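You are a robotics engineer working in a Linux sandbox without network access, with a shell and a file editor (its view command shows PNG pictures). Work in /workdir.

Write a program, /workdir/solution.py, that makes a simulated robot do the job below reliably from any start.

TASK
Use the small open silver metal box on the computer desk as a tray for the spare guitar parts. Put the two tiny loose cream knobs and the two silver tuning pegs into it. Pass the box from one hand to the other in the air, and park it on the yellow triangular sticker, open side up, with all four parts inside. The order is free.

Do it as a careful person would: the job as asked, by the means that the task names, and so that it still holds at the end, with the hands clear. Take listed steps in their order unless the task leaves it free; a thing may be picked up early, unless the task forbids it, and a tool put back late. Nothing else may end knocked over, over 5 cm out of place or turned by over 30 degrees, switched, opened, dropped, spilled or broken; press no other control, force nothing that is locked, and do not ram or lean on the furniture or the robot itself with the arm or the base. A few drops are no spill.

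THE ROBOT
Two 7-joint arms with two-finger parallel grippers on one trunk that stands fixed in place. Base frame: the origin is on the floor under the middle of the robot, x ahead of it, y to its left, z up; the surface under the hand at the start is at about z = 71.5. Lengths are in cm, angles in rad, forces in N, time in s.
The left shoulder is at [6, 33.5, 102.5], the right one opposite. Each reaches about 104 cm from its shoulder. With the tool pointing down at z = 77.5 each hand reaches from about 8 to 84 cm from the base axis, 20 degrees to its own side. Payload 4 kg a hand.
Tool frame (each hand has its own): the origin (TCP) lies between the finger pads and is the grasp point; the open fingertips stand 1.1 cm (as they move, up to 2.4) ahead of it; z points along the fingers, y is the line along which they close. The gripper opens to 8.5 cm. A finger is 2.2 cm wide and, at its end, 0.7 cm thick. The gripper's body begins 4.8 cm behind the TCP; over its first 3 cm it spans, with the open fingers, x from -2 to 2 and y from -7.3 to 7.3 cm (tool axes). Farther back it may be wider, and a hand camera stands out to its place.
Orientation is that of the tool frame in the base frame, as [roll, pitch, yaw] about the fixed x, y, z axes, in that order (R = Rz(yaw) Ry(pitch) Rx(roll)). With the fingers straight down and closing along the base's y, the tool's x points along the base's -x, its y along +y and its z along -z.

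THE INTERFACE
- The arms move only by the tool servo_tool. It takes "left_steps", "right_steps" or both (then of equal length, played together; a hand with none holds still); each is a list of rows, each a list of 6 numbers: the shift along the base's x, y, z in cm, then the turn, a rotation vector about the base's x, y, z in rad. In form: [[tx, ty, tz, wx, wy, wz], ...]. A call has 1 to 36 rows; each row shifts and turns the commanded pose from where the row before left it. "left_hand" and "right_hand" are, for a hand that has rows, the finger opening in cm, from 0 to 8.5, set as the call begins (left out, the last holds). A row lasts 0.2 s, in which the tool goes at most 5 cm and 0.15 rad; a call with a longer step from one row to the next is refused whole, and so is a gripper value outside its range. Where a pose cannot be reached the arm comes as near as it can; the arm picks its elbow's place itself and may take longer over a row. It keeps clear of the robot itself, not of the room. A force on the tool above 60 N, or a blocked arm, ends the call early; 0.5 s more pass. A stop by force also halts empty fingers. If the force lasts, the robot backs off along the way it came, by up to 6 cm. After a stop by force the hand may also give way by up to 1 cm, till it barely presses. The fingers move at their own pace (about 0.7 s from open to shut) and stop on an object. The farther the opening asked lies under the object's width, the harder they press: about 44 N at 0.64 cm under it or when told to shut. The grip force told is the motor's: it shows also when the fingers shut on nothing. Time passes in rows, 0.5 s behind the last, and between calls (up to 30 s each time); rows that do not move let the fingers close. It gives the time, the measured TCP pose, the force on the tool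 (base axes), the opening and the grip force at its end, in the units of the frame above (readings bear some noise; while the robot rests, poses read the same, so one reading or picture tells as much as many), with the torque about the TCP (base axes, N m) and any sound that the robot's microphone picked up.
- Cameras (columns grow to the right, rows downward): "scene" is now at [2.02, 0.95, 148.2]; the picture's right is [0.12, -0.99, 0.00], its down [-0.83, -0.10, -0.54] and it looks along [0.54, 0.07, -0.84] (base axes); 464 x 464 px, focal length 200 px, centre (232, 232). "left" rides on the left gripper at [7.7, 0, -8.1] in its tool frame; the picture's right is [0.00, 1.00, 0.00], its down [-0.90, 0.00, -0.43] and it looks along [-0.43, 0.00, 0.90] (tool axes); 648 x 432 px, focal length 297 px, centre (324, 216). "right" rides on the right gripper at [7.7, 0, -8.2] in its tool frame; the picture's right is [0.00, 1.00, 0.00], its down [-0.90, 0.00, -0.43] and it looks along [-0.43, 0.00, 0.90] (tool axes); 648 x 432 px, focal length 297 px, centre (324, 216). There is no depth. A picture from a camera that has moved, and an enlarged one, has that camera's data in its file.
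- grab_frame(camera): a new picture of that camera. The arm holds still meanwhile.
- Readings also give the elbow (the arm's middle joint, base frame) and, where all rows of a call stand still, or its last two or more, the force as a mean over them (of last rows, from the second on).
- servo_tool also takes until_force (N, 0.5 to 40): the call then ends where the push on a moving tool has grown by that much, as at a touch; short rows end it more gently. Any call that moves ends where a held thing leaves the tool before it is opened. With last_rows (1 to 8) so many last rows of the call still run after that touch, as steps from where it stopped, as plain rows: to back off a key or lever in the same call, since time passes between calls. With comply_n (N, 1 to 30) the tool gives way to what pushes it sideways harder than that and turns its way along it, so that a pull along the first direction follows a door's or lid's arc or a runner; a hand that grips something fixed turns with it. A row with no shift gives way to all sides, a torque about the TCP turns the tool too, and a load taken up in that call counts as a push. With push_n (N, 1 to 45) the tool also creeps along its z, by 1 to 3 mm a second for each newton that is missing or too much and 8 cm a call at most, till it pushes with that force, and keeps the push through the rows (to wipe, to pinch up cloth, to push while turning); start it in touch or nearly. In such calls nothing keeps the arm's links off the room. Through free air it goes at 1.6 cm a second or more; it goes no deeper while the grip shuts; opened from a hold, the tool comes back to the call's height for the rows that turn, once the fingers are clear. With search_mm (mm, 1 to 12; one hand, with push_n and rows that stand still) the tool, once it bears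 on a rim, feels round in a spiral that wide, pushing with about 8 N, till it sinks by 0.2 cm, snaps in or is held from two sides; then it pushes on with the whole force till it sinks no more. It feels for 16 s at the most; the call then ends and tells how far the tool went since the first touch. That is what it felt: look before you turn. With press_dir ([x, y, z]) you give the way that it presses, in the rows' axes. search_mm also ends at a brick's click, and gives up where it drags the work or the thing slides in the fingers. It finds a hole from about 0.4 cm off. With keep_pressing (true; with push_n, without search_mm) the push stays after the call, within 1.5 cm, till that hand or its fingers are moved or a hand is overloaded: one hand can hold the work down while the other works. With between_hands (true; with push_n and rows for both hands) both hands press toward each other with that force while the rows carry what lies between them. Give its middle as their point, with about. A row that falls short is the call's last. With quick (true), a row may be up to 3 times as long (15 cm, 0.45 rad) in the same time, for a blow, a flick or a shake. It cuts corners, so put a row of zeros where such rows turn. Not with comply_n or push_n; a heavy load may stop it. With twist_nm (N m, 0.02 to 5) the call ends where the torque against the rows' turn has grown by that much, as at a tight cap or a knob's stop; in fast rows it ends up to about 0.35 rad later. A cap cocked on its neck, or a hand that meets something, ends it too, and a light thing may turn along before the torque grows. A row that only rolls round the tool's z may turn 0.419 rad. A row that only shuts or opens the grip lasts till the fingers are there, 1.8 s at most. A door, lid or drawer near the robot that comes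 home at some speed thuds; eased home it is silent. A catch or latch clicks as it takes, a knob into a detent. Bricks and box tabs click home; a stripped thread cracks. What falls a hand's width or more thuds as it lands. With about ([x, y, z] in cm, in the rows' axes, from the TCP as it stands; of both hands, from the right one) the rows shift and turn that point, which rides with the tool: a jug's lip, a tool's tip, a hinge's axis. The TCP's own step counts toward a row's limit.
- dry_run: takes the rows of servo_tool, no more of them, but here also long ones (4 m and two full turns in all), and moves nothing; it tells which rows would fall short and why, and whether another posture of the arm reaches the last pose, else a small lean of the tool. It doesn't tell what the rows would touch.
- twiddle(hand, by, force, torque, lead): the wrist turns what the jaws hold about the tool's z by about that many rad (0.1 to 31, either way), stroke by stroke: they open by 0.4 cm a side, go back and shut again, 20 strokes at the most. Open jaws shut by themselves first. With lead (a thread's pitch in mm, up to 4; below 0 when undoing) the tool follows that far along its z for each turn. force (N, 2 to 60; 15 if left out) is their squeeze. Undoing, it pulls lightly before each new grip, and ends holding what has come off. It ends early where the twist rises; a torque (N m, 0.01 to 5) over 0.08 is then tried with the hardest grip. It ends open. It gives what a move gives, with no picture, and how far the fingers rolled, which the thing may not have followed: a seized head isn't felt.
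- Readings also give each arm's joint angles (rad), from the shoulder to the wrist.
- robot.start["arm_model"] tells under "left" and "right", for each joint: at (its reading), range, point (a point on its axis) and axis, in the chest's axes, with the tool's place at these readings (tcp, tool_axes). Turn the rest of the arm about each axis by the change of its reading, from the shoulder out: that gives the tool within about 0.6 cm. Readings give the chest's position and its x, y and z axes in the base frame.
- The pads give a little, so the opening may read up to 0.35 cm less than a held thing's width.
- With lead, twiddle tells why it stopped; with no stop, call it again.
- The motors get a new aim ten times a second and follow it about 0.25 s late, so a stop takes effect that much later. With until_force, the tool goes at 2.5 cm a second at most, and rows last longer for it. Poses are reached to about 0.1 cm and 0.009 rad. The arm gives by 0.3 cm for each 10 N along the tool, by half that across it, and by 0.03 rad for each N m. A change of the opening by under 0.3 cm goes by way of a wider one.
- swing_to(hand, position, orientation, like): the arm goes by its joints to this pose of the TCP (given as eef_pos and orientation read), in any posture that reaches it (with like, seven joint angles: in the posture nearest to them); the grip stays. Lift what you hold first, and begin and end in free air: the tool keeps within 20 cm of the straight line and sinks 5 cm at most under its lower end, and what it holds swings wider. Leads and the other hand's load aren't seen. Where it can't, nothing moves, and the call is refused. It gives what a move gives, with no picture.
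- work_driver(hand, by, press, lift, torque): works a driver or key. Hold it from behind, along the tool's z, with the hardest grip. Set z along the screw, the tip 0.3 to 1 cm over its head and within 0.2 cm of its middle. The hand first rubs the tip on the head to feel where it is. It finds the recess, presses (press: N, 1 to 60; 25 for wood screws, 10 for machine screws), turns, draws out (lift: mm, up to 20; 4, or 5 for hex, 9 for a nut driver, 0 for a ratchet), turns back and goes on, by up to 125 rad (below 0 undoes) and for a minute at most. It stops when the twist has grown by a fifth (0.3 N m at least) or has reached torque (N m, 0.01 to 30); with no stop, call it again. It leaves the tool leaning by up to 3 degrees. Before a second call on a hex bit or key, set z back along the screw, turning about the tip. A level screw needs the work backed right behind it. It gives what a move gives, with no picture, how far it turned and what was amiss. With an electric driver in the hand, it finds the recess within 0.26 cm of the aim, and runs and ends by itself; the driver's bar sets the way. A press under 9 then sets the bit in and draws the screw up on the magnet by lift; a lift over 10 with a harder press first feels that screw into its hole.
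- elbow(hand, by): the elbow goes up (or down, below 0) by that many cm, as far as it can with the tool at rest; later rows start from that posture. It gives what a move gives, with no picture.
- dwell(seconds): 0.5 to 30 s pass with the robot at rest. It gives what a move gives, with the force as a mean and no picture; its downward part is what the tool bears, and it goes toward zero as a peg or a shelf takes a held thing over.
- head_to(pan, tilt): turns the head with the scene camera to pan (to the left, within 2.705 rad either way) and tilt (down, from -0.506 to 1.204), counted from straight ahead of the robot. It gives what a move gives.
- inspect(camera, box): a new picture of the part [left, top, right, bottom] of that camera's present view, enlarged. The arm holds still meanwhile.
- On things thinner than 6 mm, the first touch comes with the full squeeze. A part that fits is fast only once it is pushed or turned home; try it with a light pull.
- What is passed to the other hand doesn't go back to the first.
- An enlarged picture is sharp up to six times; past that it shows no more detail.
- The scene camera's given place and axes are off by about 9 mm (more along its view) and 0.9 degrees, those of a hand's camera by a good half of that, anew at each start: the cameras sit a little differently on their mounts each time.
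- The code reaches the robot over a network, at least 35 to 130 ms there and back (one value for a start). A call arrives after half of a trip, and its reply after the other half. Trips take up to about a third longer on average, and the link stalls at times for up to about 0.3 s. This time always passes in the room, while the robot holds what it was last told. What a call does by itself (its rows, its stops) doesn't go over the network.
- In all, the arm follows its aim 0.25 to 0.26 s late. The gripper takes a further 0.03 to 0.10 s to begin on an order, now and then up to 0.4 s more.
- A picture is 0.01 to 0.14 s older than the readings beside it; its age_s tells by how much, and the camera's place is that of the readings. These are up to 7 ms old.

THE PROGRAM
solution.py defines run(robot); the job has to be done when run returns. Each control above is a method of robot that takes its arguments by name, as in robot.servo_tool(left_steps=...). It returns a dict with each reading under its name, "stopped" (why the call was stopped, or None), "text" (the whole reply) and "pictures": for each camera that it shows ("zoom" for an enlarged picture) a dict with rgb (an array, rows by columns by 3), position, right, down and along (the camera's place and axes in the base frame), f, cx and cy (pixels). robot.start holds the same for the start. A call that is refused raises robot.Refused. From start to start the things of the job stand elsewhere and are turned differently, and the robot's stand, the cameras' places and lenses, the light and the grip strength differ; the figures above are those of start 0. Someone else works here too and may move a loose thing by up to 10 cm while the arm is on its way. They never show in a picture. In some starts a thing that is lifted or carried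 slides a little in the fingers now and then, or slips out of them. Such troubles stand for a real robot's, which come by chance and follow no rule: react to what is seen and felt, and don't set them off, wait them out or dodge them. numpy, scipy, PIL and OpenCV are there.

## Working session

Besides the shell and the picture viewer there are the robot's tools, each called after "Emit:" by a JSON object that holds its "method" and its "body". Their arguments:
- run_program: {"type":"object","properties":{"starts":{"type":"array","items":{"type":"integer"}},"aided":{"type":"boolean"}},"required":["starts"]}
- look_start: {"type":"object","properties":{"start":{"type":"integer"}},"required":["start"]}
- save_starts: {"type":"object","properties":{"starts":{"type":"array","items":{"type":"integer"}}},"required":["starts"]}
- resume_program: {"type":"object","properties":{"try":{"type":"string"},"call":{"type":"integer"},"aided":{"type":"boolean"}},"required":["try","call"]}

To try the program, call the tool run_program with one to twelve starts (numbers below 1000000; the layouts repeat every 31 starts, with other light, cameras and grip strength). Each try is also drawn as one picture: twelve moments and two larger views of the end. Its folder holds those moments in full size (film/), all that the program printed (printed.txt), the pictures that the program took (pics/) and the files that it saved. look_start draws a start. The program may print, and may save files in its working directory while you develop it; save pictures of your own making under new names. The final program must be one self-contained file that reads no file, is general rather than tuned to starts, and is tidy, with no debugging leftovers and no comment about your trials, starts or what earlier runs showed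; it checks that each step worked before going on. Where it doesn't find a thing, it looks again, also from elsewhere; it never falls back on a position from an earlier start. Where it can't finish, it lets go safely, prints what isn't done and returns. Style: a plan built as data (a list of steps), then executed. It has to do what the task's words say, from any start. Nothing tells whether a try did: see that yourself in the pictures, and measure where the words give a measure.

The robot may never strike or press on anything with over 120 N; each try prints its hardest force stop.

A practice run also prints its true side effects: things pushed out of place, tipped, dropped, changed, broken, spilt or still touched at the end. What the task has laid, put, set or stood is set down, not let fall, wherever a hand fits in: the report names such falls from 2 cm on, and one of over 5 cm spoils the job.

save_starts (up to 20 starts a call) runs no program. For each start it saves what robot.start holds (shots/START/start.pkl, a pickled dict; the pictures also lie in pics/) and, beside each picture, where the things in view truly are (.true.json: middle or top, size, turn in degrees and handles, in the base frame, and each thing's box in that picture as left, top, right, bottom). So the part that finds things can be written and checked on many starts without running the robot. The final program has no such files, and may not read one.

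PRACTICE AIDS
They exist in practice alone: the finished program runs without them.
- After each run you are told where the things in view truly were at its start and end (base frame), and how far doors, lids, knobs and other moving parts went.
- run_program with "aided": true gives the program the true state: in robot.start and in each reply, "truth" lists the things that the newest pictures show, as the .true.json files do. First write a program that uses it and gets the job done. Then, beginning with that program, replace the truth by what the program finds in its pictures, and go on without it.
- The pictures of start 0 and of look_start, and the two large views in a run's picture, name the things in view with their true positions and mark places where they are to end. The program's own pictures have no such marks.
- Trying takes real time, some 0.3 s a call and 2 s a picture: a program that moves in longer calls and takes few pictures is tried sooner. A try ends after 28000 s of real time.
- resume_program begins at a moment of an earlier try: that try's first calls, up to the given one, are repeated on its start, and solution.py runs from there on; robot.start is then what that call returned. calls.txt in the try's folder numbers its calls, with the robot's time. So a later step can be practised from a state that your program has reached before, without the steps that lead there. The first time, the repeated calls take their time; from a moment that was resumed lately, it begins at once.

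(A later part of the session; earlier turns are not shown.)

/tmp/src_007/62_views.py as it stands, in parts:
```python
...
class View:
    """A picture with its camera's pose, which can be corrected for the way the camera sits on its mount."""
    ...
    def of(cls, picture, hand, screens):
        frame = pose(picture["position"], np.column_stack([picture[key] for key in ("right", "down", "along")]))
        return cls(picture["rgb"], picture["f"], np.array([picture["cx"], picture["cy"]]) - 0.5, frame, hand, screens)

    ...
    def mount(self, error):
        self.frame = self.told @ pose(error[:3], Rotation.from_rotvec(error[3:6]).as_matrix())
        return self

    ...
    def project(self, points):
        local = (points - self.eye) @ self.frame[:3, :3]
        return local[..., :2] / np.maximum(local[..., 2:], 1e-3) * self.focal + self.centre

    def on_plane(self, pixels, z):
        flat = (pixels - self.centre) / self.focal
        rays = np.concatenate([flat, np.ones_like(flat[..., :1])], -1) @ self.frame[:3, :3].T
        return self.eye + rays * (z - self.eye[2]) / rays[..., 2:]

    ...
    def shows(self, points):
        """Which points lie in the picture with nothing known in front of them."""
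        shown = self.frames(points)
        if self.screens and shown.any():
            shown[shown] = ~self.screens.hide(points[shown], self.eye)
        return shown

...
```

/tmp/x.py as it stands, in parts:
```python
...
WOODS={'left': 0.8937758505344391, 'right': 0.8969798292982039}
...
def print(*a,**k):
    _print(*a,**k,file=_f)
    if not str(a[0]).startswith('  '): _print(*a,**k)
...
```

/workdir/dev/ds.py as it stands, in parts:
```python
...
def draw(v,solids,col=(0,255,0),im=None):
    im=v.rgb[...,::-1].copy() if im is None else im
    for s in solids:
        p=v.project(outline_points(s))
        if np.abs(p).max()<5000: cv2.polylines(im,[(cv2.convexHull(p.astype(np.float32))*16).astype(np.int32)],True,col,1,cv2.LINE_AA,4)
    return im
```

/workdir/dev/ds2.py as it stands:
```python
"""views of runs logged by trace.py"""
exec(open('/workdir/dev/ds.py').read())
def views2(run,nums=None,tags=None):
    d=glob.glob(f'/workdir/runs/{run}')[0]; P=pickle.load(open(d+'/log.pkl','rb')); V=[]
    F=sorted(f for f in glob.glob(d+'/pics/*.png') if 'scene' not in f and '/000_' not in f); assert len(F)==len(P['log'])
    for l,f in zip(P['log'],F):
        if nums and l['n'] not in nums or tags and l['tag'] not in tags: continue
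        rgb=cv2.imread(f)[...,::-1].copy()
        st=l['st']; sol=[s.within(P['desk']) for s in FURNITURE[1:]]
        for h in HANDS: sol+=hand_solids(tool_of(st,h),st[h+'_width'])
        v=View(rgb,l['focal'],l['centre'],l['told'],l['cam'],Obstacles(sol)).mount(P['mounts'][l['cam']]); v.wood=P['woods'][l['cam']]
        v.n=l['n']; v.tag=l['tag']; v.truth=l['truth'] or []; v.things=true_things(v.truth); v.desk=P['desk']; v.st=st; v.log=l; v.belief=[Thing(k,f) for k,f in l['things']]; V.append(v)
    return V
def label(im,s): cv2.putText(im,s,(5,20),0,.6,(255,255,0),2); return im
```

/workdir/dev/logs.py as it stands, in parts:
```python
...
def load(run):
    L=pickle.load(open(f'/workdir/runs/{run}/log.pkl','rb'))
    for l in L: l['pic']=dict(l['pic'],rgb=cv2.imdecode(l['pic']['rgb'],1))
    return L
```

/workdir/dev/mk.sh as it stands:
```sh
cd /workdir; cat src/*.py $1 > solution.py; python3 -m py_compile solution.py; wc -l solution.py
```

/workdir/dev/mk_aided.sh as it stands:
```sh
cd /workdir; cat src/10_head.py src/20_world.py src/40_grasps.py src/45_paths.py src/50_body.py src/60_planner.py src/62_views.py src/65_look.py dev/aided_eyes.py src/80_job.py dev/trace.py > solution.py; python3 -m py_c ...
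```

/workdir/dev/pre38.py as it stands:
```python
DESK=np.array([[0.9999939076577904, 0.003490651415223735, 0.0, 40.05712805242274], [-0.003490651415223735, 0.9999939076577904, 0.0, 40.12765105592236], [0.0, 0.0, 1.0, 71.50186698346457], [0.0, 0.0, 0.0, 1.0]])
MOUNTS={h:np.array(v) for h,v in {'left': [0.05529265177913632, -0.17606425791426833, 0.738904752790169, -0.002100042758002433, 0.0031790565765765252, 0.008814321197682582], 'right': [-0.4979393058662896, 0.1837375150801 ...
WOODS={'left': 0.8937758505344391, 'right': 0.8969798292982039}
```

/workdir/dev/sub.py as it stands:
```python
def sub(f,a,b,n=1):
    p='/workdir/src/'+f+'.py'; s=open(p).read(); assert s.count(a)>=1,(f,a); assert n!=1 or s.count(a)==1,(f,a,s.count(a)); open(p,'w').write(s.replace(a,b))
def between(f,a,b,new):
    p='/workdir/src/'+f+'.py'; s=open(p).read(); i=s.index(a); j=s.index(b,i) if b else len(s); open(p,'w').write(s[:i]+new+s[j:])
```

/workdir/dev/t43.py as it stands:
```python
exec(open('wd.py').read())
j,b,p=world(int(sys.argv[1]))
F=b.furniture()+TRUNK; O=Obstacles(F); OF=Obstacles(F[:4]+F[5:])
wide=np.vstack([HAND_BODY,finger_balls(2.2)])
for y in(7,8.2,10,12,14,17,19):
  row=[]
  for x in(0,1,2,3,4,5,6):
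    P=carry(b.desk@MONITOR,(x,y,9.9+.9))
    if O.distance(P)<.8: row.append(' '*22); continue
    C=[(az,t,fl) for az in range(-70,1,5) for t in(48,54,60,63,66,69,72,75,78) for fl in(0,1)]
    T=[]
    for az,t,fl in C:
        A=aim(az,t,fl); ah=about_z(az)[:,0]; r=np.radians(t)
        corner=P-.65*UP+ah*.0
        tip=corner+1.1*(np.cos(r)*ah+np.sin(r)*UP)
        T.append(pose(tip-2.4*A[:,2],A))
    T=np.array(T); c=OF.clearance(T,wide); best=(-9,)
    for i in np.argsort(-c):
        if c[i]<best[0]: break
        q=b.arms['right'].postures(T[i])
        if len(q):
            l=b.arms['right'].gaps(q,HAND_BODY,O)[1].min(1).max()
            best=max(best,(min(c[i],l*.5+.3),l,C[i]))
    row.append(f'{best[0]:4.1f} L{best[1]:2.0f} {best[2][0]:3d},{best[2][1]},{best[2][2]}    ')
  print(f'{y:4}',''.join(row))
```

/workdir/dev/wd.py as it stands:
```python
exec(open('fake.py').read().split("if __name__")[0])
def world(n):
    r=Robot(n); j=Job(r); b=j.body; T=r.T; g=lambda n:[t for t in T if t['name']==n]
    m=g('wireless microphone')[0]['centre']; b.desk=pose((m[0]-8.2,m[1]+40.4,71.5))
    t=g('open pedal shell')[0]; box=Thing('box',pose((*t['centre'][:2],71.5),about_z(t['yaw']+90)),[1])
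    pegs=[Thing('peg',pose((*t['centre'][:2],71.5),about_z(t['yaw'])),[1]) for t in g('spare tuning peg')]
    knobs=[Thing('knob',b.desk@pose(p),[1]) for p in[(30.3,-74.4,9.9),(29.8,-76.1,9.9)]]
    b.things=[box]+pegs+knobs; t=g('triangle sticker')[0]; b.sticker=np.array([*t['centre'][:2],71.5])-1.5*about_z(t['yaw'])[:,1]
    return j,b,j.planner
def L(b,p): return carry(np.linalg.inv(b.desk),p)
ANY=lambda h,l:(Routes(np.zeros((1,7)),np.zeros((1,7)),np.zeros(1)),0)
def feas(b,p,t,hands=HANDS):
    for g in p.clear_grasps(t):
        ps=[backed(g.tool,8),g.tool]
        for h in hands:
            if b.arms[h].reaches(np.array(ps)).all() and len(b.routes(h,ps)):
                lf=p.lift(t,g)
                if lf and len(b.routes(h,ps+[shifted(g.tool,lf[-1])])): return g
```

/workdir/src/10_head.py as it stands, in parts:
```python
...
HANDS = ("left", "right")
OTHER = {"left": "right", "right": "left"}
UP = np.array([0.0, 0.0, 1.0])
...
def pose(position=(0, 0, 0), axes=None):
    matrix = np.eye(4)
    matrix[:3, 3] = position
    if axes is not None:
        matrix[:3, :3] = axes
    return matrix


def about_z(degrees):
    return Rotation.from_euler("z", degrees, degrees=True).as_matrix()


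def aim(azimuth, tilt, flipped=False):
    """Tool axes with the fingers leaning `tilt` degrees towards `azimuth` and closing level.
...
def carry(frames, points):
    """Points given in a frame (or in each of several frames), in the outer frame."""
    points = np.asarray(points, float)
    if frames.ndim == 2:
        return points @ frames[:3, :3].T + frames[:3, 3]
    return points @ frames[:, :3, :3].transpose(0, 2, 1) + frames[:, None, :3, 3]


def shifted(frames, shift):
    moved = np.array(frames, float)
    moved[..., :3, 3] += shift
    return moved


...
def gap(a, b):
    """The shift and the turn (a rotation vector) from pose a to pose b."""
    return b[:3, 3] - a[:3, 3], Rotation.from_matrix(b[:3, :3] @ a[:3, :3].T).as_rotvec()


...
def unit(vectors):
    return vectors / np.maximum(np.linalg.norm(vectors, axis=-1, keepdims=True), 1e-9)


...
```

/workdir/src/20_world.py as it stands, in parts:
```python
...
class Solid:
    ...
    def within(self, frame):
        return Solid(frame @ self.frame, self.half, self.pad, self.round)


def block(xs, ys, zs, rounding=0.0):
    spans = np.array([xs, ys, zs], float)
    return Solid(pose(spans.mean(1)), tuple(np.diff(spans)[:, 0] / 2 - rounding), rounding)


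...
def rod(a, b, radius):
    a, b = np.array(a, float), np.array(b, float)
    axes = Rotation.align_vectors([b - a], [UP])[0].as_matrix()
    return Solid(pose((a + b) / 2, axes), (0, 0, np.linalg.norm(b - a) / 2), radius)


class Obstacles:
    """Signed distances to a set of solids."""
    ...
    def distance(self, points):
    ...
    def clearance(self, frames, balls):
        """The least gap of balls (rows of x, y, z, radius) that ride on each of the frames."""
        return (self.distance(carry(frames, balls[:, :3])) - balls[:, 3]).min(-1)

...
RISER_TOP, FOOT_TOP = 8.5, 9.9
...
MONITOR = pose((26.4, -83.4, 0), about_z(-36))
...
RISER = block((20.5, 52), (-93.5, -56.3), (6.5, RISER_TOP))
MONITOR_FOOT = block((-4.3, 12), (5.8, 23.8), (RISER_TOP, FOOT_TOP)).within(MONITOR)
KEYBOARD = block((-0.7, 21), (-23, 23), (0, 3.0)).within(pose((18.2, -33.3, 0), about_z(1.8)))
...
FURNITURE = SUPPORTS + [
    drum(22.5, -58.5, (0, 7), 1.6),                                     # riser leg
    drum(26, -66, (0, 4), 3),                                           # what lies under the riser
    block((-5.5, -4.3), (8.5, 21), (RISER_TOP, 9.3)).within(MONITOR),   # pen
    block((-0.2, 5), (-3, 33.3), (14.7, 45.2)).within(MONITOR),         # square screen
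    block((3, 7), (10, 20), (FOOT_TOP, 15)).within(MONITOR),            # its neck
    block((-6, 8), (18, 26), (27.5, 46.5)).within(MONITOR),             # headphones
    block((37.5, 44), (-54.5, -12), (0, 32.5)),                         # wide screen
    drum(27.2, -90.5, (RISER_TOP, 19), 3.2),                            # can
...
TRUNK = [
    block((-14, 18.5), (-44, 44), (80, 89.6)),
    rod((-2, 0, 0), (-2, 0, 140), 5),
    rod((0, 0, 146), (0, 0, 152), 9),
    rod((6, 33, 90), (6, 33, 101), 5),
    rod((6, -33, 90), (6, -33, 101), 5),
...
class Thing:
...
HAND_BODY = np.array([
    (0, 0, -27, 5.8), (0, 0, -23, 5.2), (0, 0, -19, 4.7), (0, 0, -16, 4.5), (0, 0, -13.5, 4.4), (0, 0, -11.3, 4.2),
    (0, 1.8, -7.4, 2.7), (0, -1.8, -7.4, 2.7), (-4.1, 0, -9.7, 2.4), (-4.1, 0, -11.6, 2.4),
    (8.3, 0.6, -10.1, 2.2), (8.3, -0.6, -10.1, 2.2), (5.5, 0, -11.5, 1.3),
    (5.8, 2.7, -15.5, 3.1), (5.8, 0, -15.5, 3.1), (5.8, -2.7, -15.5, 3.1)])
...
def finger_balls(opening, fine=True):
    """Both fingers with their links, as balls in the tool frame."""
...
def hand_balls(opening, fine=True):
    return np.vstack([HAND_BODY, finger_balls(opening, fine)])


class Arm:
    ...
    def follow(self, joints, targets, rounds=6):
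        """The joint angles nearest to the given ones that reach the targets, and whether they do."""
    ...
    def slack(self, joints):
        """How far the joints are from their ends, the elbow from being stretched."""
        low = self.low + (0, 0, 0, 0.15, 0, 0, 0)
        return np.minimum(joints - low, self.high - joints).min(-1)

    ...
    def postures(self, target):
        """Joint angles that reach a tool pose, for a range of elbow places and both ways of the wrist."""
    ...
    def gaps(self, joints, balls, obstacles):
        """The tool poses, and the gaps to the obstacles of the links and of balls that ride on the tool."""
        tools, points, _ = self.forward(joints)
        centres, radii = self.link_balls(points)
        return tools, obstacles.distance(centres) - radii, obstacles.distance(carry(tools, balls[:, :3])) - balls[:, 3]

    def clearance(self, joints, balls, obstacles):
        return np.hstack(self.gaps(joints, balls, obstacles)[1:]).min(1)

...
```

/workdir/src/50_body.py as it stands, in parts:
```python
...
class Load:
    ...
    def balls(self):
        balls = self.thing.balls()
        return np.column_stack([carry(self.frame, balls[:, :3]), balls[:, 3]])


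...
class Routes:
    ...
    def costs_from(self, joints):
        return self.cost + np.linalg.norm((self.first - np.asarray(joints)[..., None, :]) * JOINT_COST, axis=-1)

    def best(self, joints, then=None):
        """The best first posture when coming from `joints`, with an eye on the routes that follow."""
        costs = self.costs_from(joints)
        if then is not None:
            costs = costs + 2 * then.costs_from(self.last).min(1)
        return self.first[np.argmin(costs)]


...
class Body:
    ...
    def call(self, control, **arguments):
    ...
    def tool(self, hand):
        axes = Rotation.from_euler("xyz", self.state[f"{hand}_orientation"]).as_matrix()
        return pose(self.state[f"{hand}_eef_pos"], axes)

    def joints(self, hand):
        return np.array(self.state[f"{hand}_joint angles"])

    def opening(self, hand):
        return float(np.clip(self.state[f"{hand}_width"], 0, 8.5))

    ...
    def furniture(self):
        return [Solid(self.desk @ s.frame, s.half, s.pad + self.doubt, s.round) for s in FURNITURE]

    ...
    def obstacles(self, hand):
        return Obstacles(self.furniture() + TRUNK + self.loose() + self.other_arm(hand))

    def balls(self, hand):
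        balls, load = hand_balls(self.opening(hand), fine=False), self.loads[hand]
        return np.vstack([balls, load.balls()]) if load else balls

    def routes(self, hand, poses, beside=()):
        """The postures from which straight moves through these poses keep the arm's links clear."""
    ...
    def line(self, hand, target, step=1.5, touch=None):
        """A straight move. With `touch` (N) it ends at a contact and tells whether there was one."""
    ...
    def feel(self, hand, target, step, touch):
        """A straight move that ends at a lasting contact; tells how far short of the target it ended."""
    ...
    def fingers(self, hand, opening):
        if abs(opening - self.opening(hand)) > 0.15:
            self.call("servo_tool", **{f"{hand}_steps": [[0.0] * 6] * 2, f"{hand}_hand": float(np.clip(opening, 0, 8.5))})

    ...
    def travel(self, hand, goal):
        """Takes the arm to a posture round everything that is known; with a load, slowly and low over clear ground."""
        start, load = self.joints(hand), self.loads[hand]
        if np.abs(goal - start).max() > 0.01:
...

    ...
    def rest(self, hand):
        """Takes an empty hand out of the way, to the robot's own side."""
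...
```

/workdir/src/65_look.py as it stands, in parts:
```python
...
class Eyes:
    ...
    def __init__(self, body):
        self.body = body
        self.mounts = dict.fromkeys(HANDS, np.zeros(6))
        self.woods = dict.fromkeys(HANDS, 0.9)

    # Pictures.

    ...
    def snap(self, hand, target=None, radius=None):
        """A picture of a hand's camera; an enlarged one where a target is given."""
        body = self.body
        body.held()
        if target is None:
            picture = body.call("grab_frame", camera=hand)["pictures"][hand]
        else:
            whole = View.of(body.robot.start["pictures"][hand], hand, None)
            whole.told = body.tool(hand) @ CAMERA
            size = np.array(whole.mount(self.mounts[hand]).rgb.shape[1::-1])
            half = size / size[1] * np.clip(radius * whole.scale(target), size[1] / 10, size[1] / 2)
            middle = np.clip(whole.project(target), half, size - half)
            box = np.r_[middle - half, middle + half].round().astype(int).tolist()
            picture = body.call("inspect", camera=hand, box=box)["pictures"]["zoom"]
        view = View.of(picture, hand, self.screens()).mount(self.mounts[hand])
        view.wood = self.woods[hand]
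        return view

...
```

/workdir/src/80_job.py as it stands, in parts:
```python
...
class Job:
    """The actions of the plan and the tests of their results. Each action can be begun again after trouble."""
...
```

View /workdir/runs/010_start38/film.png

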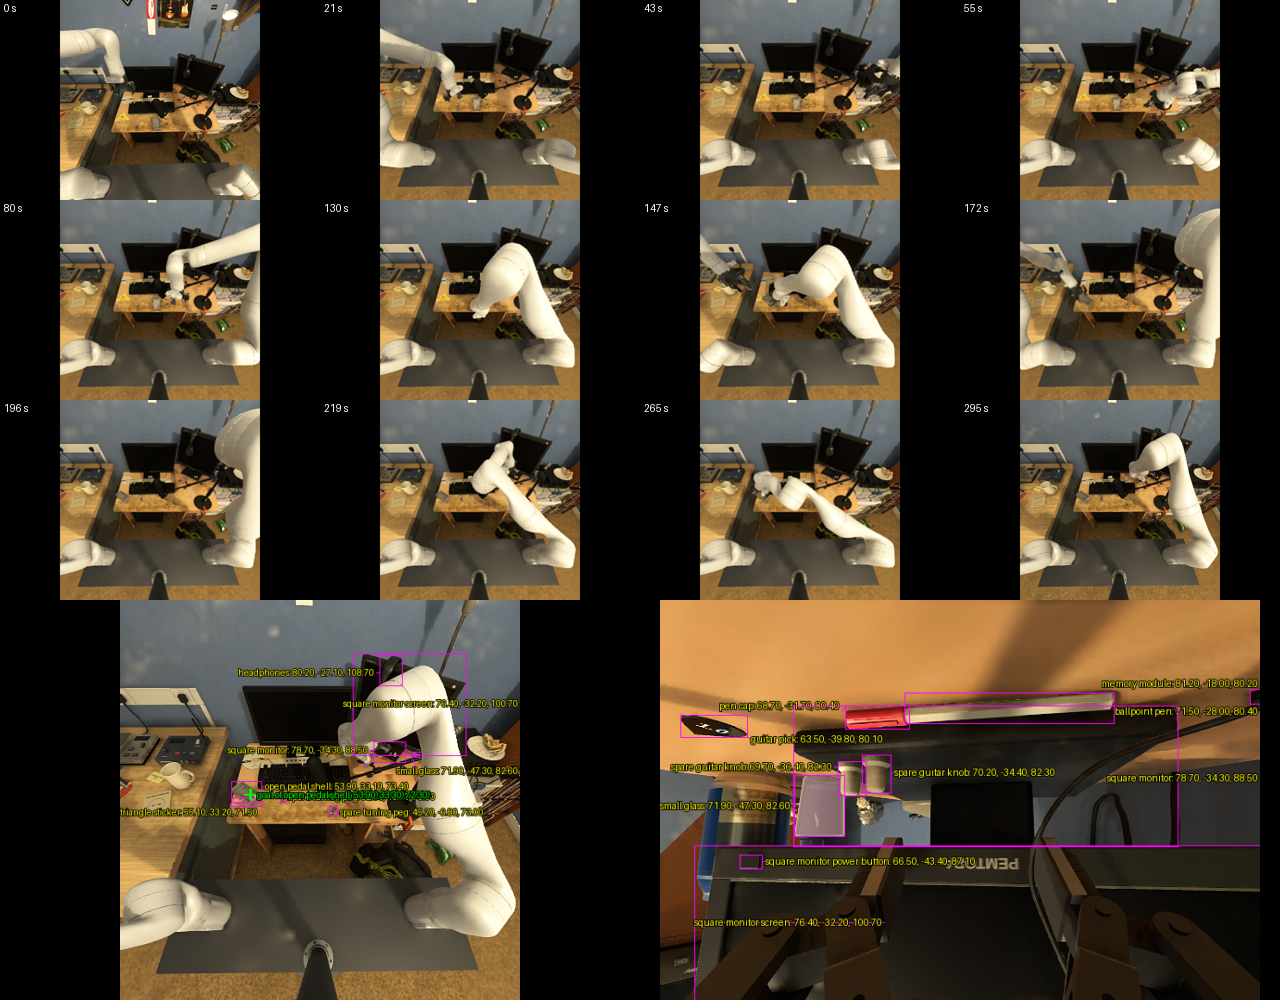

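```bash
cd /workdir/dev && export OMP_NUM_THREADS=1 && cat > t45.py <<'EOF'
exec(open('ds2.py').read()); exec(open('pre38.py').read())
def pic(path,hand='right'):
    j=json.load(open(path+'.json')); j=j.get('camera',j) if 'position' not in j else j; j['rgb']=cv2.imread(path+'.png')[...,::-1].copy()
    return View.of(j,hand,None).mount(MOUNTS[hand])
if __name__=='__main__':
    print(open('../runs/010_start38/pics/150_right.json').read()[:400])
    v=pic('../runs/010_start38/pics/150_right')
    v.rgb=(255*(v.rgb/255.)**.5).astype(np.uint8)
    v.rgb=cv2.resize(v.rgb,None,fx=2,fy=2,interpolation=cv2.INTER_CUBIC); v.focal*=2; v.centre=v.centre*2+.5
    im=draw(v,[FURNITURE[i].within(DESK) for i in(4,9)])
    for a,b in[((-.2,0,14.7),(-.2,26,14.7))]:
        p=v.project(carry(DESK@MONITOR,[a,b])); cv2.line(im,p[0].astype(int),p[1].astype(int),(0,0,255),1)
    cv2.imwrite('/tmp/a.png',im[100:600])
EOF
python3 t45.py
```

```text
{"position": [63.67, -20.78, 85.79], "right": [0.7095, 0.7047, 0.0013], "down": [0.1044, -0.107, 0.9887], "along": [0.697, -0.7014, -0.1495], "f": 297.2, "cx": 324.0, "cy": 216.0, "age_s": 0.017}
```

View /tmp/a.png

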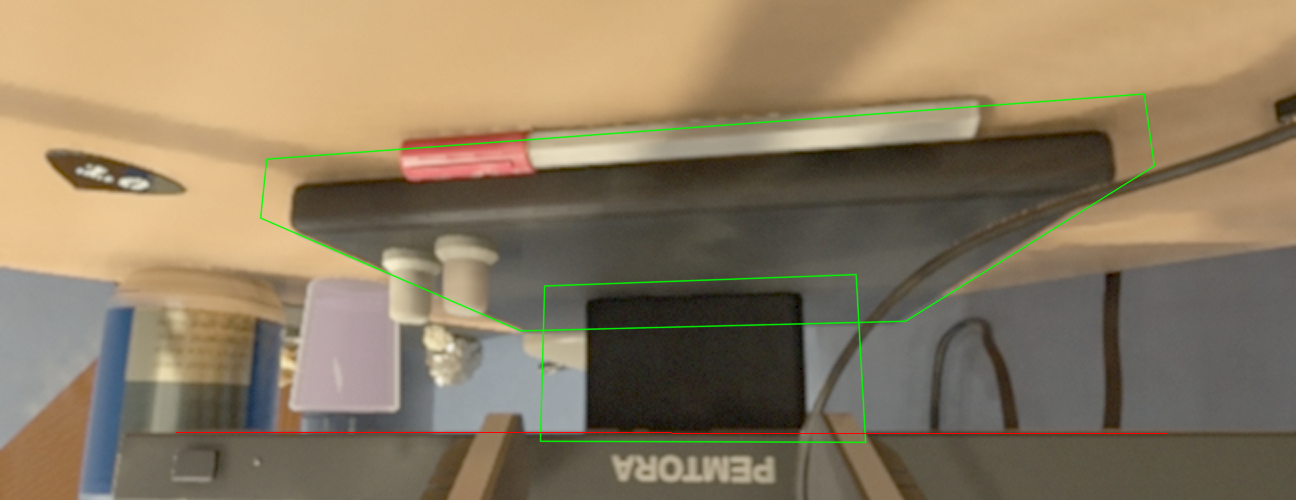

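```bash
cd /workdir/dev && export OMP_NUM_THREADS=1 && cat > t46.py <<'EOF'
__name__='x'; exec(open('t45.py').read())
v=pic('../runs/010_start38/pics/150_right'); Mi=np.linalg.inv(DESK@MONITOR)
for name,px,z in[('neck',(587,298),9.9),('neck',(801,292),9.9),('footb',(296,184),8.5),('footb',(1108,129),8.5),('foott',(292,226),9.9),('foott',(1114,178),9.9),('knob',(466,256),10.1),('back',(523,335),9.9),('cap',(402,160),8.9),('pen',(979,120),8.9)]:
    print(name,carry(Mi,v.on_plane((np.array(px)+(0,100)-.5)/2,71.5+z)))
ims=[]; VV=[]
for run in['009_start38','009_start51','009_start33']:
    for v in views2(run,tags=['look']):
        P=carry(v.desk@MONITOR,[(-3,22,25),(-4,23,12)])
        e=carry(np.linalg.inv(v.desk),v.eye)
        if v.shows(P).all() and not any(np.linalg.norm(e-x)<7 for x,_ in VV): VV.append((e,v)); print(run,v.n,e)
pickle.dump([(v.rgb,v.focal,v.centre,np.linalg.inv(v.desk)@v.frame) for _,v in VV],open('/tmp/cord.pkl','wb'))
ims=[label((255*(v.rgb/255.)**.5).astype(np.uint8),str(i)) for i,(_,v) in enumerate(VV)][:6]
while len(ims)%2: ims.append(ims[0]*0)
cv2.imwrite('/tmp/a.png',np.vstack([np.hstack(ims[i:i+2]) for i in range(0,len(ims),2)])[...,::-1])
EOF
python3 t46.py
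```

```text
neck [ 5.14 10.92  9.9 ]
neck [ 5.31 18.59  9.9 ]
footb [-2.9   5.42  8.5 ]
footb [-2.93 23.96  8.5 ]
foott [-3.67  6.08  9.9 ]
foott [-3.8  23.43  9.9 ]
knob [-1.35  9.31 10.1 ]
back [13.46  5.41  9.9 ]
cap [-4.56  9.32  8.9 ]
pen [-4.51 20.86  8.9 ]Traceback (most recent call last):
  File "/workdir/dev/t46.py", line 14, in <module>
    cv2.imwrite('/tmp/a.png',np.vstack([np.hstack(ims[i:i+2]) for i in range(0,len(ims),2)])[...,::-1])
                             ~~~~~~~~~^^^^^^^^^^^^^^^^^^^^^^^^^^^^^^^^^^^^^^^^^^^^^^^^^^^^^^
    return _nx.concatenate(arrs, 0, dtype=dtype, casting=casting)
           ~~~~~~~~~~~~~~~^^^^^^^^^^^^^^^^^^^^^^^^^^^^^^^^^^^^^^^
ValueError: need at least one array to concatenate
```

View /tmp/a.png

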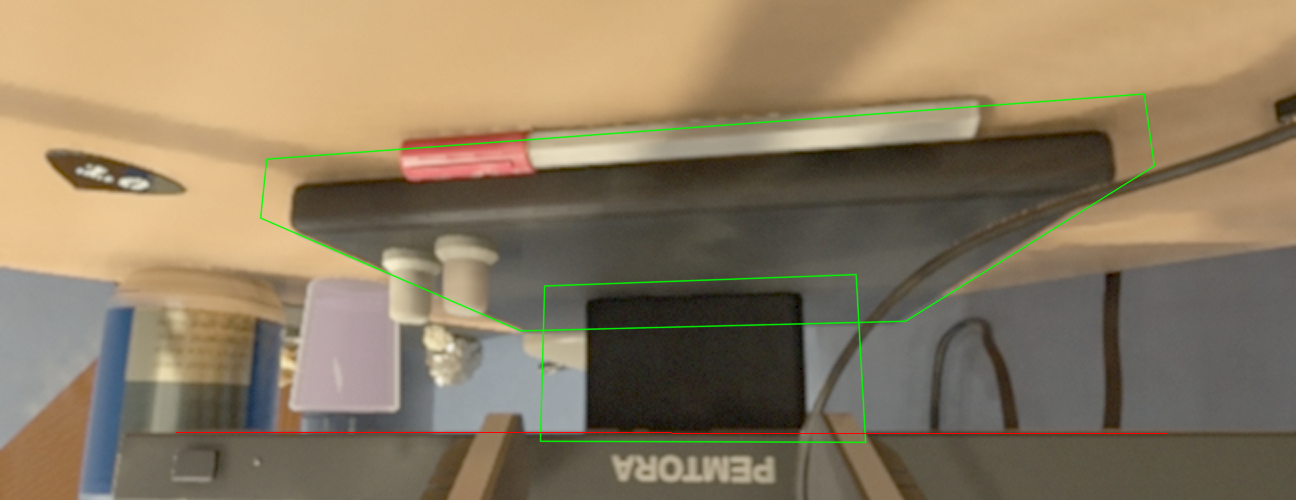

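```bash
cd /workdir/dev && export OMP_NUM_THREADS=1 && sed -i 's/if v.shows(P).all() and/if v.frames(P).any() and e[1]<-30 and v.frames(carry(v.desk@MONITOR,(-3,22,17))) and/' t46.py && python3 t46.py | tail -n +11
```

```text
009_start38 33 [ 11.86 -68.58  32.23]
009_start38 35 [ 16.42 -66.35  27.21]
009_start38 114 [ 10.37 -86.86  41.26]
009_start38 120 [ 17.51 -71.09  41.03]
009_start38 122 [ 16.71 -62.35  34.81]
009_start38 196 [ -3.79 -58.52  11.22]
009_start38 214 [  7.88 -45.56  31.  ]
009_start51 130 [ 16.09 -37.26  27.66]
```

View /tmp/a.png

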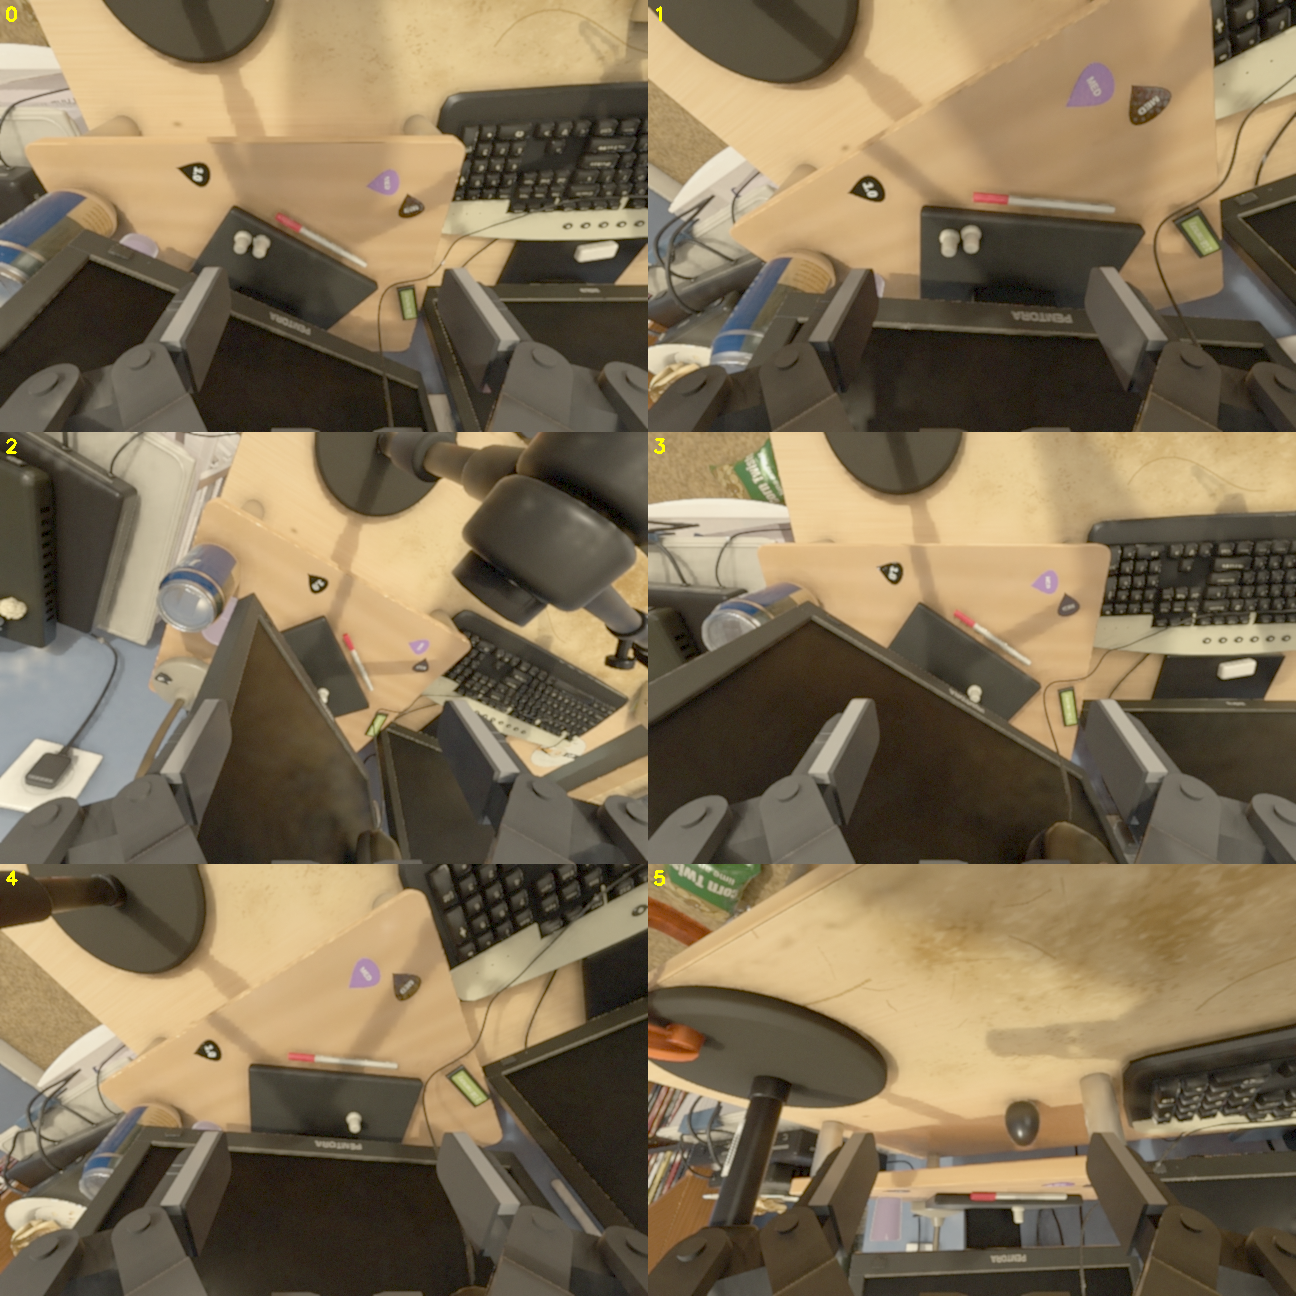

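```bash
cd /workdir/dev && export OMP_NUM_THREADS=1 && cat > t47.py <<'EOF'
exec(open('ds2.py').read())
V=[View(r,f,c,T) for r,f,c,T in pickle.load(open('/tmp/cord.pkl','rb'))]
off=[(0,0),(648,0),(0,432),(648,432),(0,864),(648,864)]
tr={0:[(390,430),(387,390),(381,345),(379,310),(388,289),(410,281),(432,274),(445,255),(462,237),(500,220)],
1:[(1196,345),(1180,310),(1160,265),(1156,235),(1175,210),(1215,190),(1232,160),(1250,110),(1290,65)],
3:[(1068,820),(1070,790),(1060,755),(1047,720),(1045,695),(1062,682),(1088,678),(1105,655),(1160,630)],
4:[(472,1270),(462,1200),(445,1160),(428,1125),(424,1095),(440,1070),(475,1045),(490,1000),(530,965)],
5:[(1083,1295),(1083,1240),(1082,1210)]}
def dist(P,k):
    L=np.array(tr[k],float)-off[k]; L=np.concatenate([np.linspace(a,b,30) for a,b in zip(L,L[1:])]); d=np.linalg.norm(V[k].project(P)[:,None]-L,axis=2)
    i=d.argmin(1); return np.where((i==0)|(i==len(L)-1),np.nan,d.min(1))
L=np.array(tr[3],float)-off[3]
for px in L:
    P=np.array([V[3].on_plane(px,z) for z in np.arange(1,30,.1)]); D=np.array([dist(P,k) for k in(0,1,4,5)])
    s=np.nan_to_num(np.minimum(D,8),nan=4).sum(0); i=s.argmin(); print(P[i],carry(np.linalg.inv(MONITOR),P[i]),D[:,i])
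EOF
python3 t47.py
```

```text
[ 38.1  -63.85  26.8 ] [-2.02 22.69 26.8 ] [nan nan nan nan]
[ 36.2  -63.68  25.8 ] [-3.66 21.71 25.8 ] [ nan  nan 0.33  nan]
[ 36.9 -63.2  21.7] [-3.38 22.51 21.7 ] [2.98  nan 0.46  nan]
[ 36.82 -63.26  17.1 ] [-3.41 22.42 17.1 ] [0.9  1.31 0.16 0.9 ]
[ 36.33 -62.68  13.4 ] [-4.14 22.61 13.4 ] [0.69 0.19 0.23 0.29]
[ 37.55 -59.3    8.7 ] [-5.15 26.05  8.7 ] [3.08 0.48 0.57  nan]
[ 37.84 -55.39   7.2 ] [-7.21 29.39  7.2 ] [1.18 0.97 3.67  nan]
[ 35.18 -53.04   5.7 ] [-10.74  29.72   5.7 ] [0.1  0.55 2.15  nan]
[ 22.49 -62.44  28.5 ] [-15.48  14.66  28.5 ] [ nan  nan 0.43  nan]
```

```bash
cd /workdir && export OMP_NUM_THREADS=1 && cat > /tmp/e2.py <<'EOF'
import sys; sys.path.insert(0,'/workdir/dev')
from sub import *
f='20_world'
sub(f,'MONITOR_FOOT = block((-4.3, 12), (5.8, 23.8)','MONITOR_FOOT = block((-3.6, 12.6), (5.8, 23.8)')
sub(f,'block((-5.5, -4.3), (8.5, 21), (RISER_TOP, 9.3)).within(MONITOR),   # pen','block((-5.5, -4.2), (8.5, 21), (RISER_TOP, 9.3)).within(MONITOR),   # pen')
sub(f,'block((3, 7), (10, 20), (FOOT_TOP, 15)).within(MONITOR),            # its neck','block((4.7, 8), (10.8, 18.9), (FOOT_TOP, 15)).within(MONITOR),      # its neck')
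sub(f,'''    block((37.5, 44)''','''    rod((-3.4, 22.3, 28), (-3.9, 22.5, 13), -0.7).within(MONITOR),      # their cord, which gives way
    rod((-3.9, 22.5, 13), (-7.2, 29.4, 7), -0.7).within(MONITOR),
    block((37.5, 44)''')
f='65_look'
sub(f,'''            whole = View.of(body.robot.start["pictures"][hand], hand, None)
''','''            whole = View.of(self.latest[hand], hand, None)
''')
sub(f,'''            picture = body.call("grab_frame", camera=hand)["pictures"][hand]
''','''            picture = self.latest[hand] = body.call("grab_frame", camera=hand)["pictures"][hand]
''')
sub(f,'''        self.woods = dict.fromkeys(HANDS, 0.9)
''','''        self.woods = dict.fromkeys(HANDS, 0.9)
        self.latest = {}        # each hand's last whole picture
''')
EOF
python3 /tmp/e2.py; cat > dev/x1.py <<'EOF'

def setup(robot):
    job=Job(robot); b=job.body; b.desk=DESK; job.eyes.mounts=MOUNTS; job.eyes.woods=WOODS; return job,b,job.eyes
def tip_tool(P,az,t,fl):
    A=aim(az,t,fl); r=np.radians(t); return pose(P+1.1*(np.cos(r)*about_z(az)[:,0]+np.sin(r)*UP)-2.4*A[:,2],A)
def probes(b):
    M=b.desk@MONITOR; out=[]
    for t in(72,80):
        T=tip_tool(carry(b.desk,(14,-31,0)),30,t,1); out.append(('desk',shifted(T,7*UP),shifted(T,-.3*UP)))
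    for y,az,t in[(14,-50,66),(14,-55,72),(8,-60,72),(8,-62,76)]:
        T=tip_tool(carry(M,(6.5 if y<10 else 4,y,10.25 if t<75 else 10.5)),az,t,1); out.append(('screen',shifted(T,-8.5*about_z(az)[:,0]+(y<10)*0*UP),T))
    return out
def _run(robot):
    job,b,e=setup(robot); M=b.desk@MONITOR; h='right'
    b.things=[Thing('box',b.desk@pose((14,-7,0),about_z(54))),Thing('peg',b.desk@pose((5.2,-46.8,0))),Thing('peg',b.desk@pose((12.5,-23.7,0)))]
    b.fingers(h,1.2); F=b.furniture()
    for name,A,B in probes(b)[:4]:
        r=b.routes(h,[A]); print(name,len(r),b.obstacles(h).clearance(A,b.balls(h)))
        if not len(r): continue
        try:
            Q,ok=b.arms[h].follow(r.first,B,12); room=b.arms[h].gaps(Q,HAND_BODY,Obstacles(F))[1].min(1)
            b.travel(h,r.first[np.argmax(np.minimum(room,3)*ok-.3*r.costs_from(b.joints(h)))])
            b.line(h,A); short=b.feel(h,B,.25,2); T=b.tool(h); bl=hand_balls(b.opening(h))
            c=[Obstacles([s]).clearance(T,bl) for s in F]; i=int(np.argmin(c)); k=np.argmin(Obstacles([F[i]]).distance(carry(T,bl[:,:3]))-bl[:,3])
            print(name,'short',short,'tip',carry(np.linalg.inv(M if name=='screen' else b.desk)@T,(0,0,2.4)),'model',c[i],i,bl[k],'F',b.state['right_contact_force'],b.state['right_torque'],'links',b.arms[h].gaps(b.joints(h),HAND_BODY,Obstacles(F))[1].min())
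            e.snap(h); b.line(h,A)
        except Trouble as tr: print(tr)
EOF
cat dev/pre38.py dev/trace.py dev/x1.py > /tmp/x.py; sh dev/mk.sh /tmp/x.py
cd dev; cat > t44.py <<'EOF'
exec(open('wd.py').read()); exec(open('x1.py').read())
j,b,p=world(7); M=b.desk@MONITOR; h='right'; b.things=[]
for n,A,B in probes(b):
    r=b.routes(h,[A]); print(n,len(r),b.obstacles(h).clearance(A,hand_balls(1.2)),b.obstacles(h).clearance(B,hand_balls(1.2)),len(r) and b.arms[h].gaps(b.arms[h].follow(r.first,B,12)[0],HAND_BODY,Obstacles(b.furniture()))[1].min(1).max())
EOF
python3 t44.py; python3 t43.py 7
```

```text
2143 solution.py
desk 0 -1.223420000076294 -1.8140625 0
desk 0 -1.3655196189880372 -3.5532821655273437 0
screen 0 0.49152863025665283 -0.7063919067382812 0
screen 0 0.23593292236328134 -0.3986730933189392 0
screen 10 0.23593292236328134 -1.8416180133819582 1.0847332000732424
screen 0 -0.38363494873046866 -1.5819665908813478 0
   7  0.9 L 2 -15,72,0     0.5 L 2 -15,72,0     0.1 L 1 -15,72,1    -0.1 L 1 -60,72,1    -0.2 L-1 -20,72,1    -0.5 L-1 -20,72,1    -0.5 L-1 -25,75,1    
 8.2  1.0 L 2 -60,66,1     0.4 L 1 -60,69,1     0.1 L 1 -60,72,1    -0.1 L 0 -15,72,1    -0.3 L-0 -55,72,1    -0.5 L 1 -15,75,1    -0.5 L-1 -20,75,1    
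  10  1.0 L 3 -60,66,1     0.5 L 1 -55,66,1     0.1 L 2 -60,72,1     0.0 L 0 -55,72,1    -0.4 L-1 -50,72,1    -0.5 L-0 -15,75,1                          
  12  1.4 L 2 -55,66,1     0.8 L 2 -55,69,1     0.2 L-0 -50,69,1     0.1 L-0 -50,72,1                                                                      
  14  1.5 L 3 -50,63,1     0.8 L 3 -55,69,1     0.2 L 1 -50,69,1     0.1 L 1 -50,72,1                                                                      
  17  1.0 L 2 -35,54,0     0.7 L 3 -55,69,1     0.2 L 1 -40,66,1     0.1 L 1 -45,72,1                                                                      
  19  1.1 L 4 -55,66,1     0.8 L 3 -45,66,1     0.5 L 1 -40,69,1     0.1 L 0 -40,72,1                                                                      
```

```bash
cd /workdir && export OMP_NUM_THREADS=1 && cat > dev/x1.py <<'EOF'

def setup(robot):
    job=Job(robot); b=job.body; b.desk=DESK; job.eyes.mounts=MOUNTS; job.eyes.woods=WOODS; return job,b,job.eyes
def tip_tool(P,az,t,fl):
    A=aim(az,t,fl); r=np.radians(t); return pose(P+1.1*(np.cos(r)*about_z(az)[:,0]+np.sin(r)*UP)-2.4*A[:,2],A)
def probes(b):
    M=b.desk@MONITOR; out=[]
    for y,az,t,d in[(16,-50,66,4.3),(15,-52,72,4.4),(9.5,-60,72,5.5)]:
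        P=carry(M,(d,y,10.3)); ah=about_z(az)[:,0]
        out.append(('right','screen',[tip_tool(P-(d+2.5)*ah+2.5*UP,az,t-14,1),tip_tool(P-(d-1)*ah,az,t-2,1),tip_tool(P-(d-1.5)*ah,az,t,1),tip_tool(P,az,t,1)]))
    for t in(72,80):
        T=tip_tool(carry(b.desk,(9,-33,0)),-45,t,1); out.append(('left','desk',[shifted(T,7*UP),shifted(T,-.3*UP)]))
    return out
def _run(robot):
    job,b,e=setup(robot); M=b.desk@MONITOR
    b.things=[Thing('box',b.desk@pose((14,-7,0),about_z(54))),Thing('peg',b.desk@pose((5.2,-46.8,0))),Thing('peg',b.desk@pose((12.5,-23.7,0)))]
    F=b.furniture()
    for h,name,C in probes(b):
        b.rest(OTHER[h]); b.fingers(h,1.2); A=C[0]
        r=b.routes(h,[A]); print(name,len(r),b.obstacles(h).clearance(A,b.balls(h)))
        if not len(r): continue
        try:
            Q=r.first; room=9
            for B in C: Q,ok=b.arms[h].follow(Q,B,12); room=np.minimum(room,b.arms[h].gaps(Q,HAND_BODY,Obstacles(F))[1].min(1)-9*(b.arms[h].slack(Q)<.05))
            b.travel(h,r.first[np.argmax(np.minimum(room,3)-.2*r.costs_from(b.joints(h)))]); done=[]
            for B in C:
                short=b.feel(h,B,.25,2)
                if short>.45: break
                done.append(B)
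            T=b.tool(h); bl=hand_balls(b.opening(h))
            c=[Obstacles([s]).clearance(T,bl) for s in F]; i=int(np.argmin(c)); k=np.argmin(Obstacles([F[i]]).distance(carry(T,bl[:,:3]))-bl[:,3])
            print(name,'short %.2f'%short,'tip',carry(np.linalg.inv(M if name=='screen' else b.desk)@T,(0,0,2.4)),'model %.2f'%c[i],i,bl[k],'F',b.state[h+'_contact_force'],b.state[h+'_torque'],'links %.1f'%b.arms[h].gaps(b.joints(h),HAND_BODY,Obstacles(F))[1].min())
            e.snap(h)
            for B in done[::-1]: b.line(h,B,.8)
        except Trouble as tr: print(tr)
EOF
cat dev/pre38.py dev/trace.py dev/x1.py > /tmp/x.py; sh dev/mk.sh /tmp/x.py
cd dev; cat > t44.py <<'EOF'
exec(open('wd.py').read()); exec(open('x1.py').read())
j,b,p=world(7); M=b.desk@MONITOR; b.things=[]
for h,n,C in probes(b):
    r=b.routes(h,C[:1]); print(n,len(r),b.obstacles(h).clearance(np.array(C),hand_balls(1.2)),len(r) and np.array([b.arms[h].gaps(b.arms[h].follow(r.first,B,12)[0],HAND_BODY,Obstacles(b.furniture()))[1].min(1).max() for B in C]))
EOF
python3 t44.py
```

```text
2151 solution.py
screen 0 [-2.1 -0.   0.  -0.8] 0
screen 0 [-0.7  0.4  0.3 -0.7] 0
screen 19 [ 0.   0.3  0.2 -1. ] [5.4 3.3 2.9 2.8]
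desk 0 [ 5.2 -1.8] 0
desk 0 [ 3.7 -2.6] 0
```

```bash
cd /workdir/dev && export OMP_NUM_THREADS=1 && cat > sc.py <<'EOF'
def tip_tool(P,az,t,fl):
    A=aim(az,t,fl); r=np.radians(t); return pose(P+1.1*(np.cos(r)*about_z(az)[:,0]+np.sin(r)*UP)-2.4*A[:,2],A)
def along2(a,b,n):
    s,t=gap(a,b); k=np.linspace(0,1,n)[:,None]; T=np.tile(a,(n,1,1)); T[:,:3,3]+=k*s; T[:,:3,:3]=Rotation.from_rotvec(k*t).as_matrix()@a[:3,:3]; return T
def scoop(b,h,tool,O,balls):
    level=unit(-tool[:3,2]*(1,1,0)); side=np.cross(level,UP); first=shifted(tool,1.5*level+.1*UP); tips=carry(first,(0,0,2.4))
    ends=[pose(tips+back*level+s*side+up*UP,Rotation.from_rotvec(np.radians(turn)*side+np.radians(yaw)*UP).as_matrix())@shifted(first,-tips)
          for back,s,up,turn,yaw in itertools.product((1.5,3,4.5,6),(-1.5,0,1.5),(.4,1.2),(0,6,12,18),(0,))]
    T=np.array([along2(first,e,5) for e in ends]); room=O.clearance(T.reshape(-1,4,4),balls).reshape(-1,5)
    wr=O.clearance(T.reshape(-1,4,4),np.array([(0,0,-b.arms[h].wrist,6.5)])).reshape(-1,5)
    m=np.minimum(room[:,1:].min(1),.4)*3+np.minimum(room[:,-1],1.5)+.5*np.minimum(wr.min(1),2)
    i=m.argmax(); return [ends[i],T[i,2],first,tool],room[i],wr[i]
EOF
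cat > t48.py <<'EOF'
exec(open('wd.py').read()); exec(open('sc.py').read())
j,b,p=world(int(sys.argv[1])); print(b.desk[:3,3],b.arms['right'].wrist)
F=b.furniture()+TRUNK; O=Obstacles(F); OF=Obstacles(F[:4]+F[5:])
wide=np.vstack([HAND_BODY,finger_balls(2.2)]); h='right'; arm=b.arms[h]
for y in(7,8.2,10,12,14,17,19):
  row=[]
  for x in(0,1,2,3,4,5):
    P=carry(b.desk@MONITOR,(x,y,9.9+.9))
    if O.distance(P)<.6: row.append(' '*22); continue
    C=[(az,t,1) for az in range(-70,-30,5) for t in(54,60,63,66,69,72,74)]
    T=np.array([tip_tool(P-.5*UP,*c) for c in C]); c=OF.clearance(T,wide); best=(-9,)
    for i in np.argsort(-c):
        if c[i]<best[0]: break
        q=arm.postures(T[i])
        if len(q) and arm.gaps(q,HAND_BODY,O)[1].min(1).max()*.5+.2>best[0]:
            W,room,wr=scoop(b,h,T[i],OF,wide); l=9
            for w in W[::-1]: q,ok=arm.follow(q,w,8); l=np.minimum(l,arm.gaps(q,HAND_BODY,O)[1].min(1)-9*(arm.slack(q)<.05))
            l=l.max(); best=max(best,(min(c[i],room.min(),room[-1]-.6,l*.5+.2),l,C[i],room[-1]))
    row.append(f'{best[0]:4.1f} L{best[1]:4.1f} {best[2][0]:3d},{best[2][1]} e{best[3]:3.1f} ')
  print(f'{y:4}',''.join(row))
EOF
python3 t48.py 7 & python3 t48.py 4 > /tmp/o; wait; cat /tmp/o
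```

```text
[40.  40.  71.5] 30.950007097031857
   7  0.8 L 2.0 -65,69 e1.6  0.3 L 0.2 -60,69 e1.7  0.0 L-0.2 -60,72 e1.6 -0.1 L-0.1 -60,74 e1.9 -0.4 L 0.6 -60,74 e1.6 -0.5 L-1.2 -55,74 e1.6 
 8.2  1.0 L 1.6 -60,66 e2.0  0.3 L 1.0 -60,69 e1.6  0.0 L 0.6 -60,72 e1.9 -0.1 L 0.7 -60,74 e1.7 -0.4 L-1.1 -55,74 e1.6 -0.5 L-0.4 -55,74 e1.7 
  10  1.0 L 2.8 -60,66 e1.6  0.4 L 1.1 -55,66 e1.7  0.0 L 1.8 -60,72 e1.7 -0.1 L-0.0 -55,72 e1.5 -0.4 L 0.1 -55,74 e1.8 -0.8 L-1.7 -50,74 e1.8 
  12  1.0 L 3.0 -55,63 e1.6  0.7 L 1.3 -55,69 e1.9  0.2 L 0.8 -55,72 e1.5 -0.1 L 1.4 -55,72 e1.6 -0.3 L-1.0 -50,74 e1.8                       
  14  1.1 L 2.0 -55,63 e2.0  0.7 L 1.8 -50,66 e1.8  0.2 L 1.7 -55,72 e1.5 -0.0 L 0.4 -50,72 e1.5 -0.3 L 0.4 -50,74 e1.8                       
  17  0.8 L 1.1 -40,63 e1.7  0.5 L 1.3 -40,63 e1.5  0.2 L 2.1 -55,72 e1.2 -0.0 L 0.2 -45,72 e1.6 -0.1 L 0.1 -45,74 e1.5                       
  19  0.6 L 2.3 -50,60 e2.5  0.5 L 2.0 -50,63 e2.2  0.3 L 1.2 -50,72 e1.3 -0.1 L-0.5 -40,72 e1.1 -0.2 L-0.9 -35,69 e0.9                       
[60.  40.  71.5] 30.950006177143024
   7  0.0 L 1.1 -55,54 e2.1 -0.5 L 1.2 -55,54 e1.6 -0.9 L-2.1 -55,60 e1.7 -1.0 L-0.2 -45,54 e2.0 -1.6 L-1.9 -50,60 e1.5 -1.7 L-2.8 -40,60 e1.4 
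 8.2  0.5 L 1.8 -55,54 e2.0 -0.2 L 0.3 -55,60 e1.8 -0.6 L-0.4 -55,63 e1.7 -1.0 L 0.0 -45,54 e2.0 -1.3 L-1.1 -50,60 e2.2 -1.5 L-2.7 -50,66 e1.2 
  10  0.5 L 1.5 -50,54 e1.8 -0.2 L 1.6 -50,54 e1.7 -0.7 L-0.1 -50,60 e2.5 -0.8 L-1.3 -50,66 e1.3 -1.2 L-2.8 -50,69 e1.6 -1.4 L-1.6 -45,60 e1.6 
  12  0.8 L 1.8 -50,60 e1.7  0.0 L-0.4 -50,66 e1.6 -0.8 L-0.4 -45,60 e1.6 -0.7 L-0.4 -45,60 e1.6 -1.0 L-1.6 -45,66 e0.5                       
  14  0.9 L 2.7 -45,54 e1.7  0.5 L 0.9 -45,63 e1.7 -0.1 L-0.6 -45,66 e1.7 -0.8 L-0.8 -40,60 e0.7 -1.0 L-0.7 -40,60 e1.7                       
  17  0.8 L 1.1 -40,63 e1.7  0.5 L 1.0 -40,63 e1.5 -0.0 L-0.4 -40,66 e1.6 -0.7 L-0.4 -35,60 e1.4 -0.6 L-1.2 -35,63 e1.3                       
  19 -0.1 L 1.7 -35,60 e1.6  0.0 L 0.9 -35,63 e1.6  0.0 L-0.3 -35,66 e1.6 -0.4 L-0.9 -35,66 e1.2 -1.6 L-3.5 -35,72 e1.5                       
```

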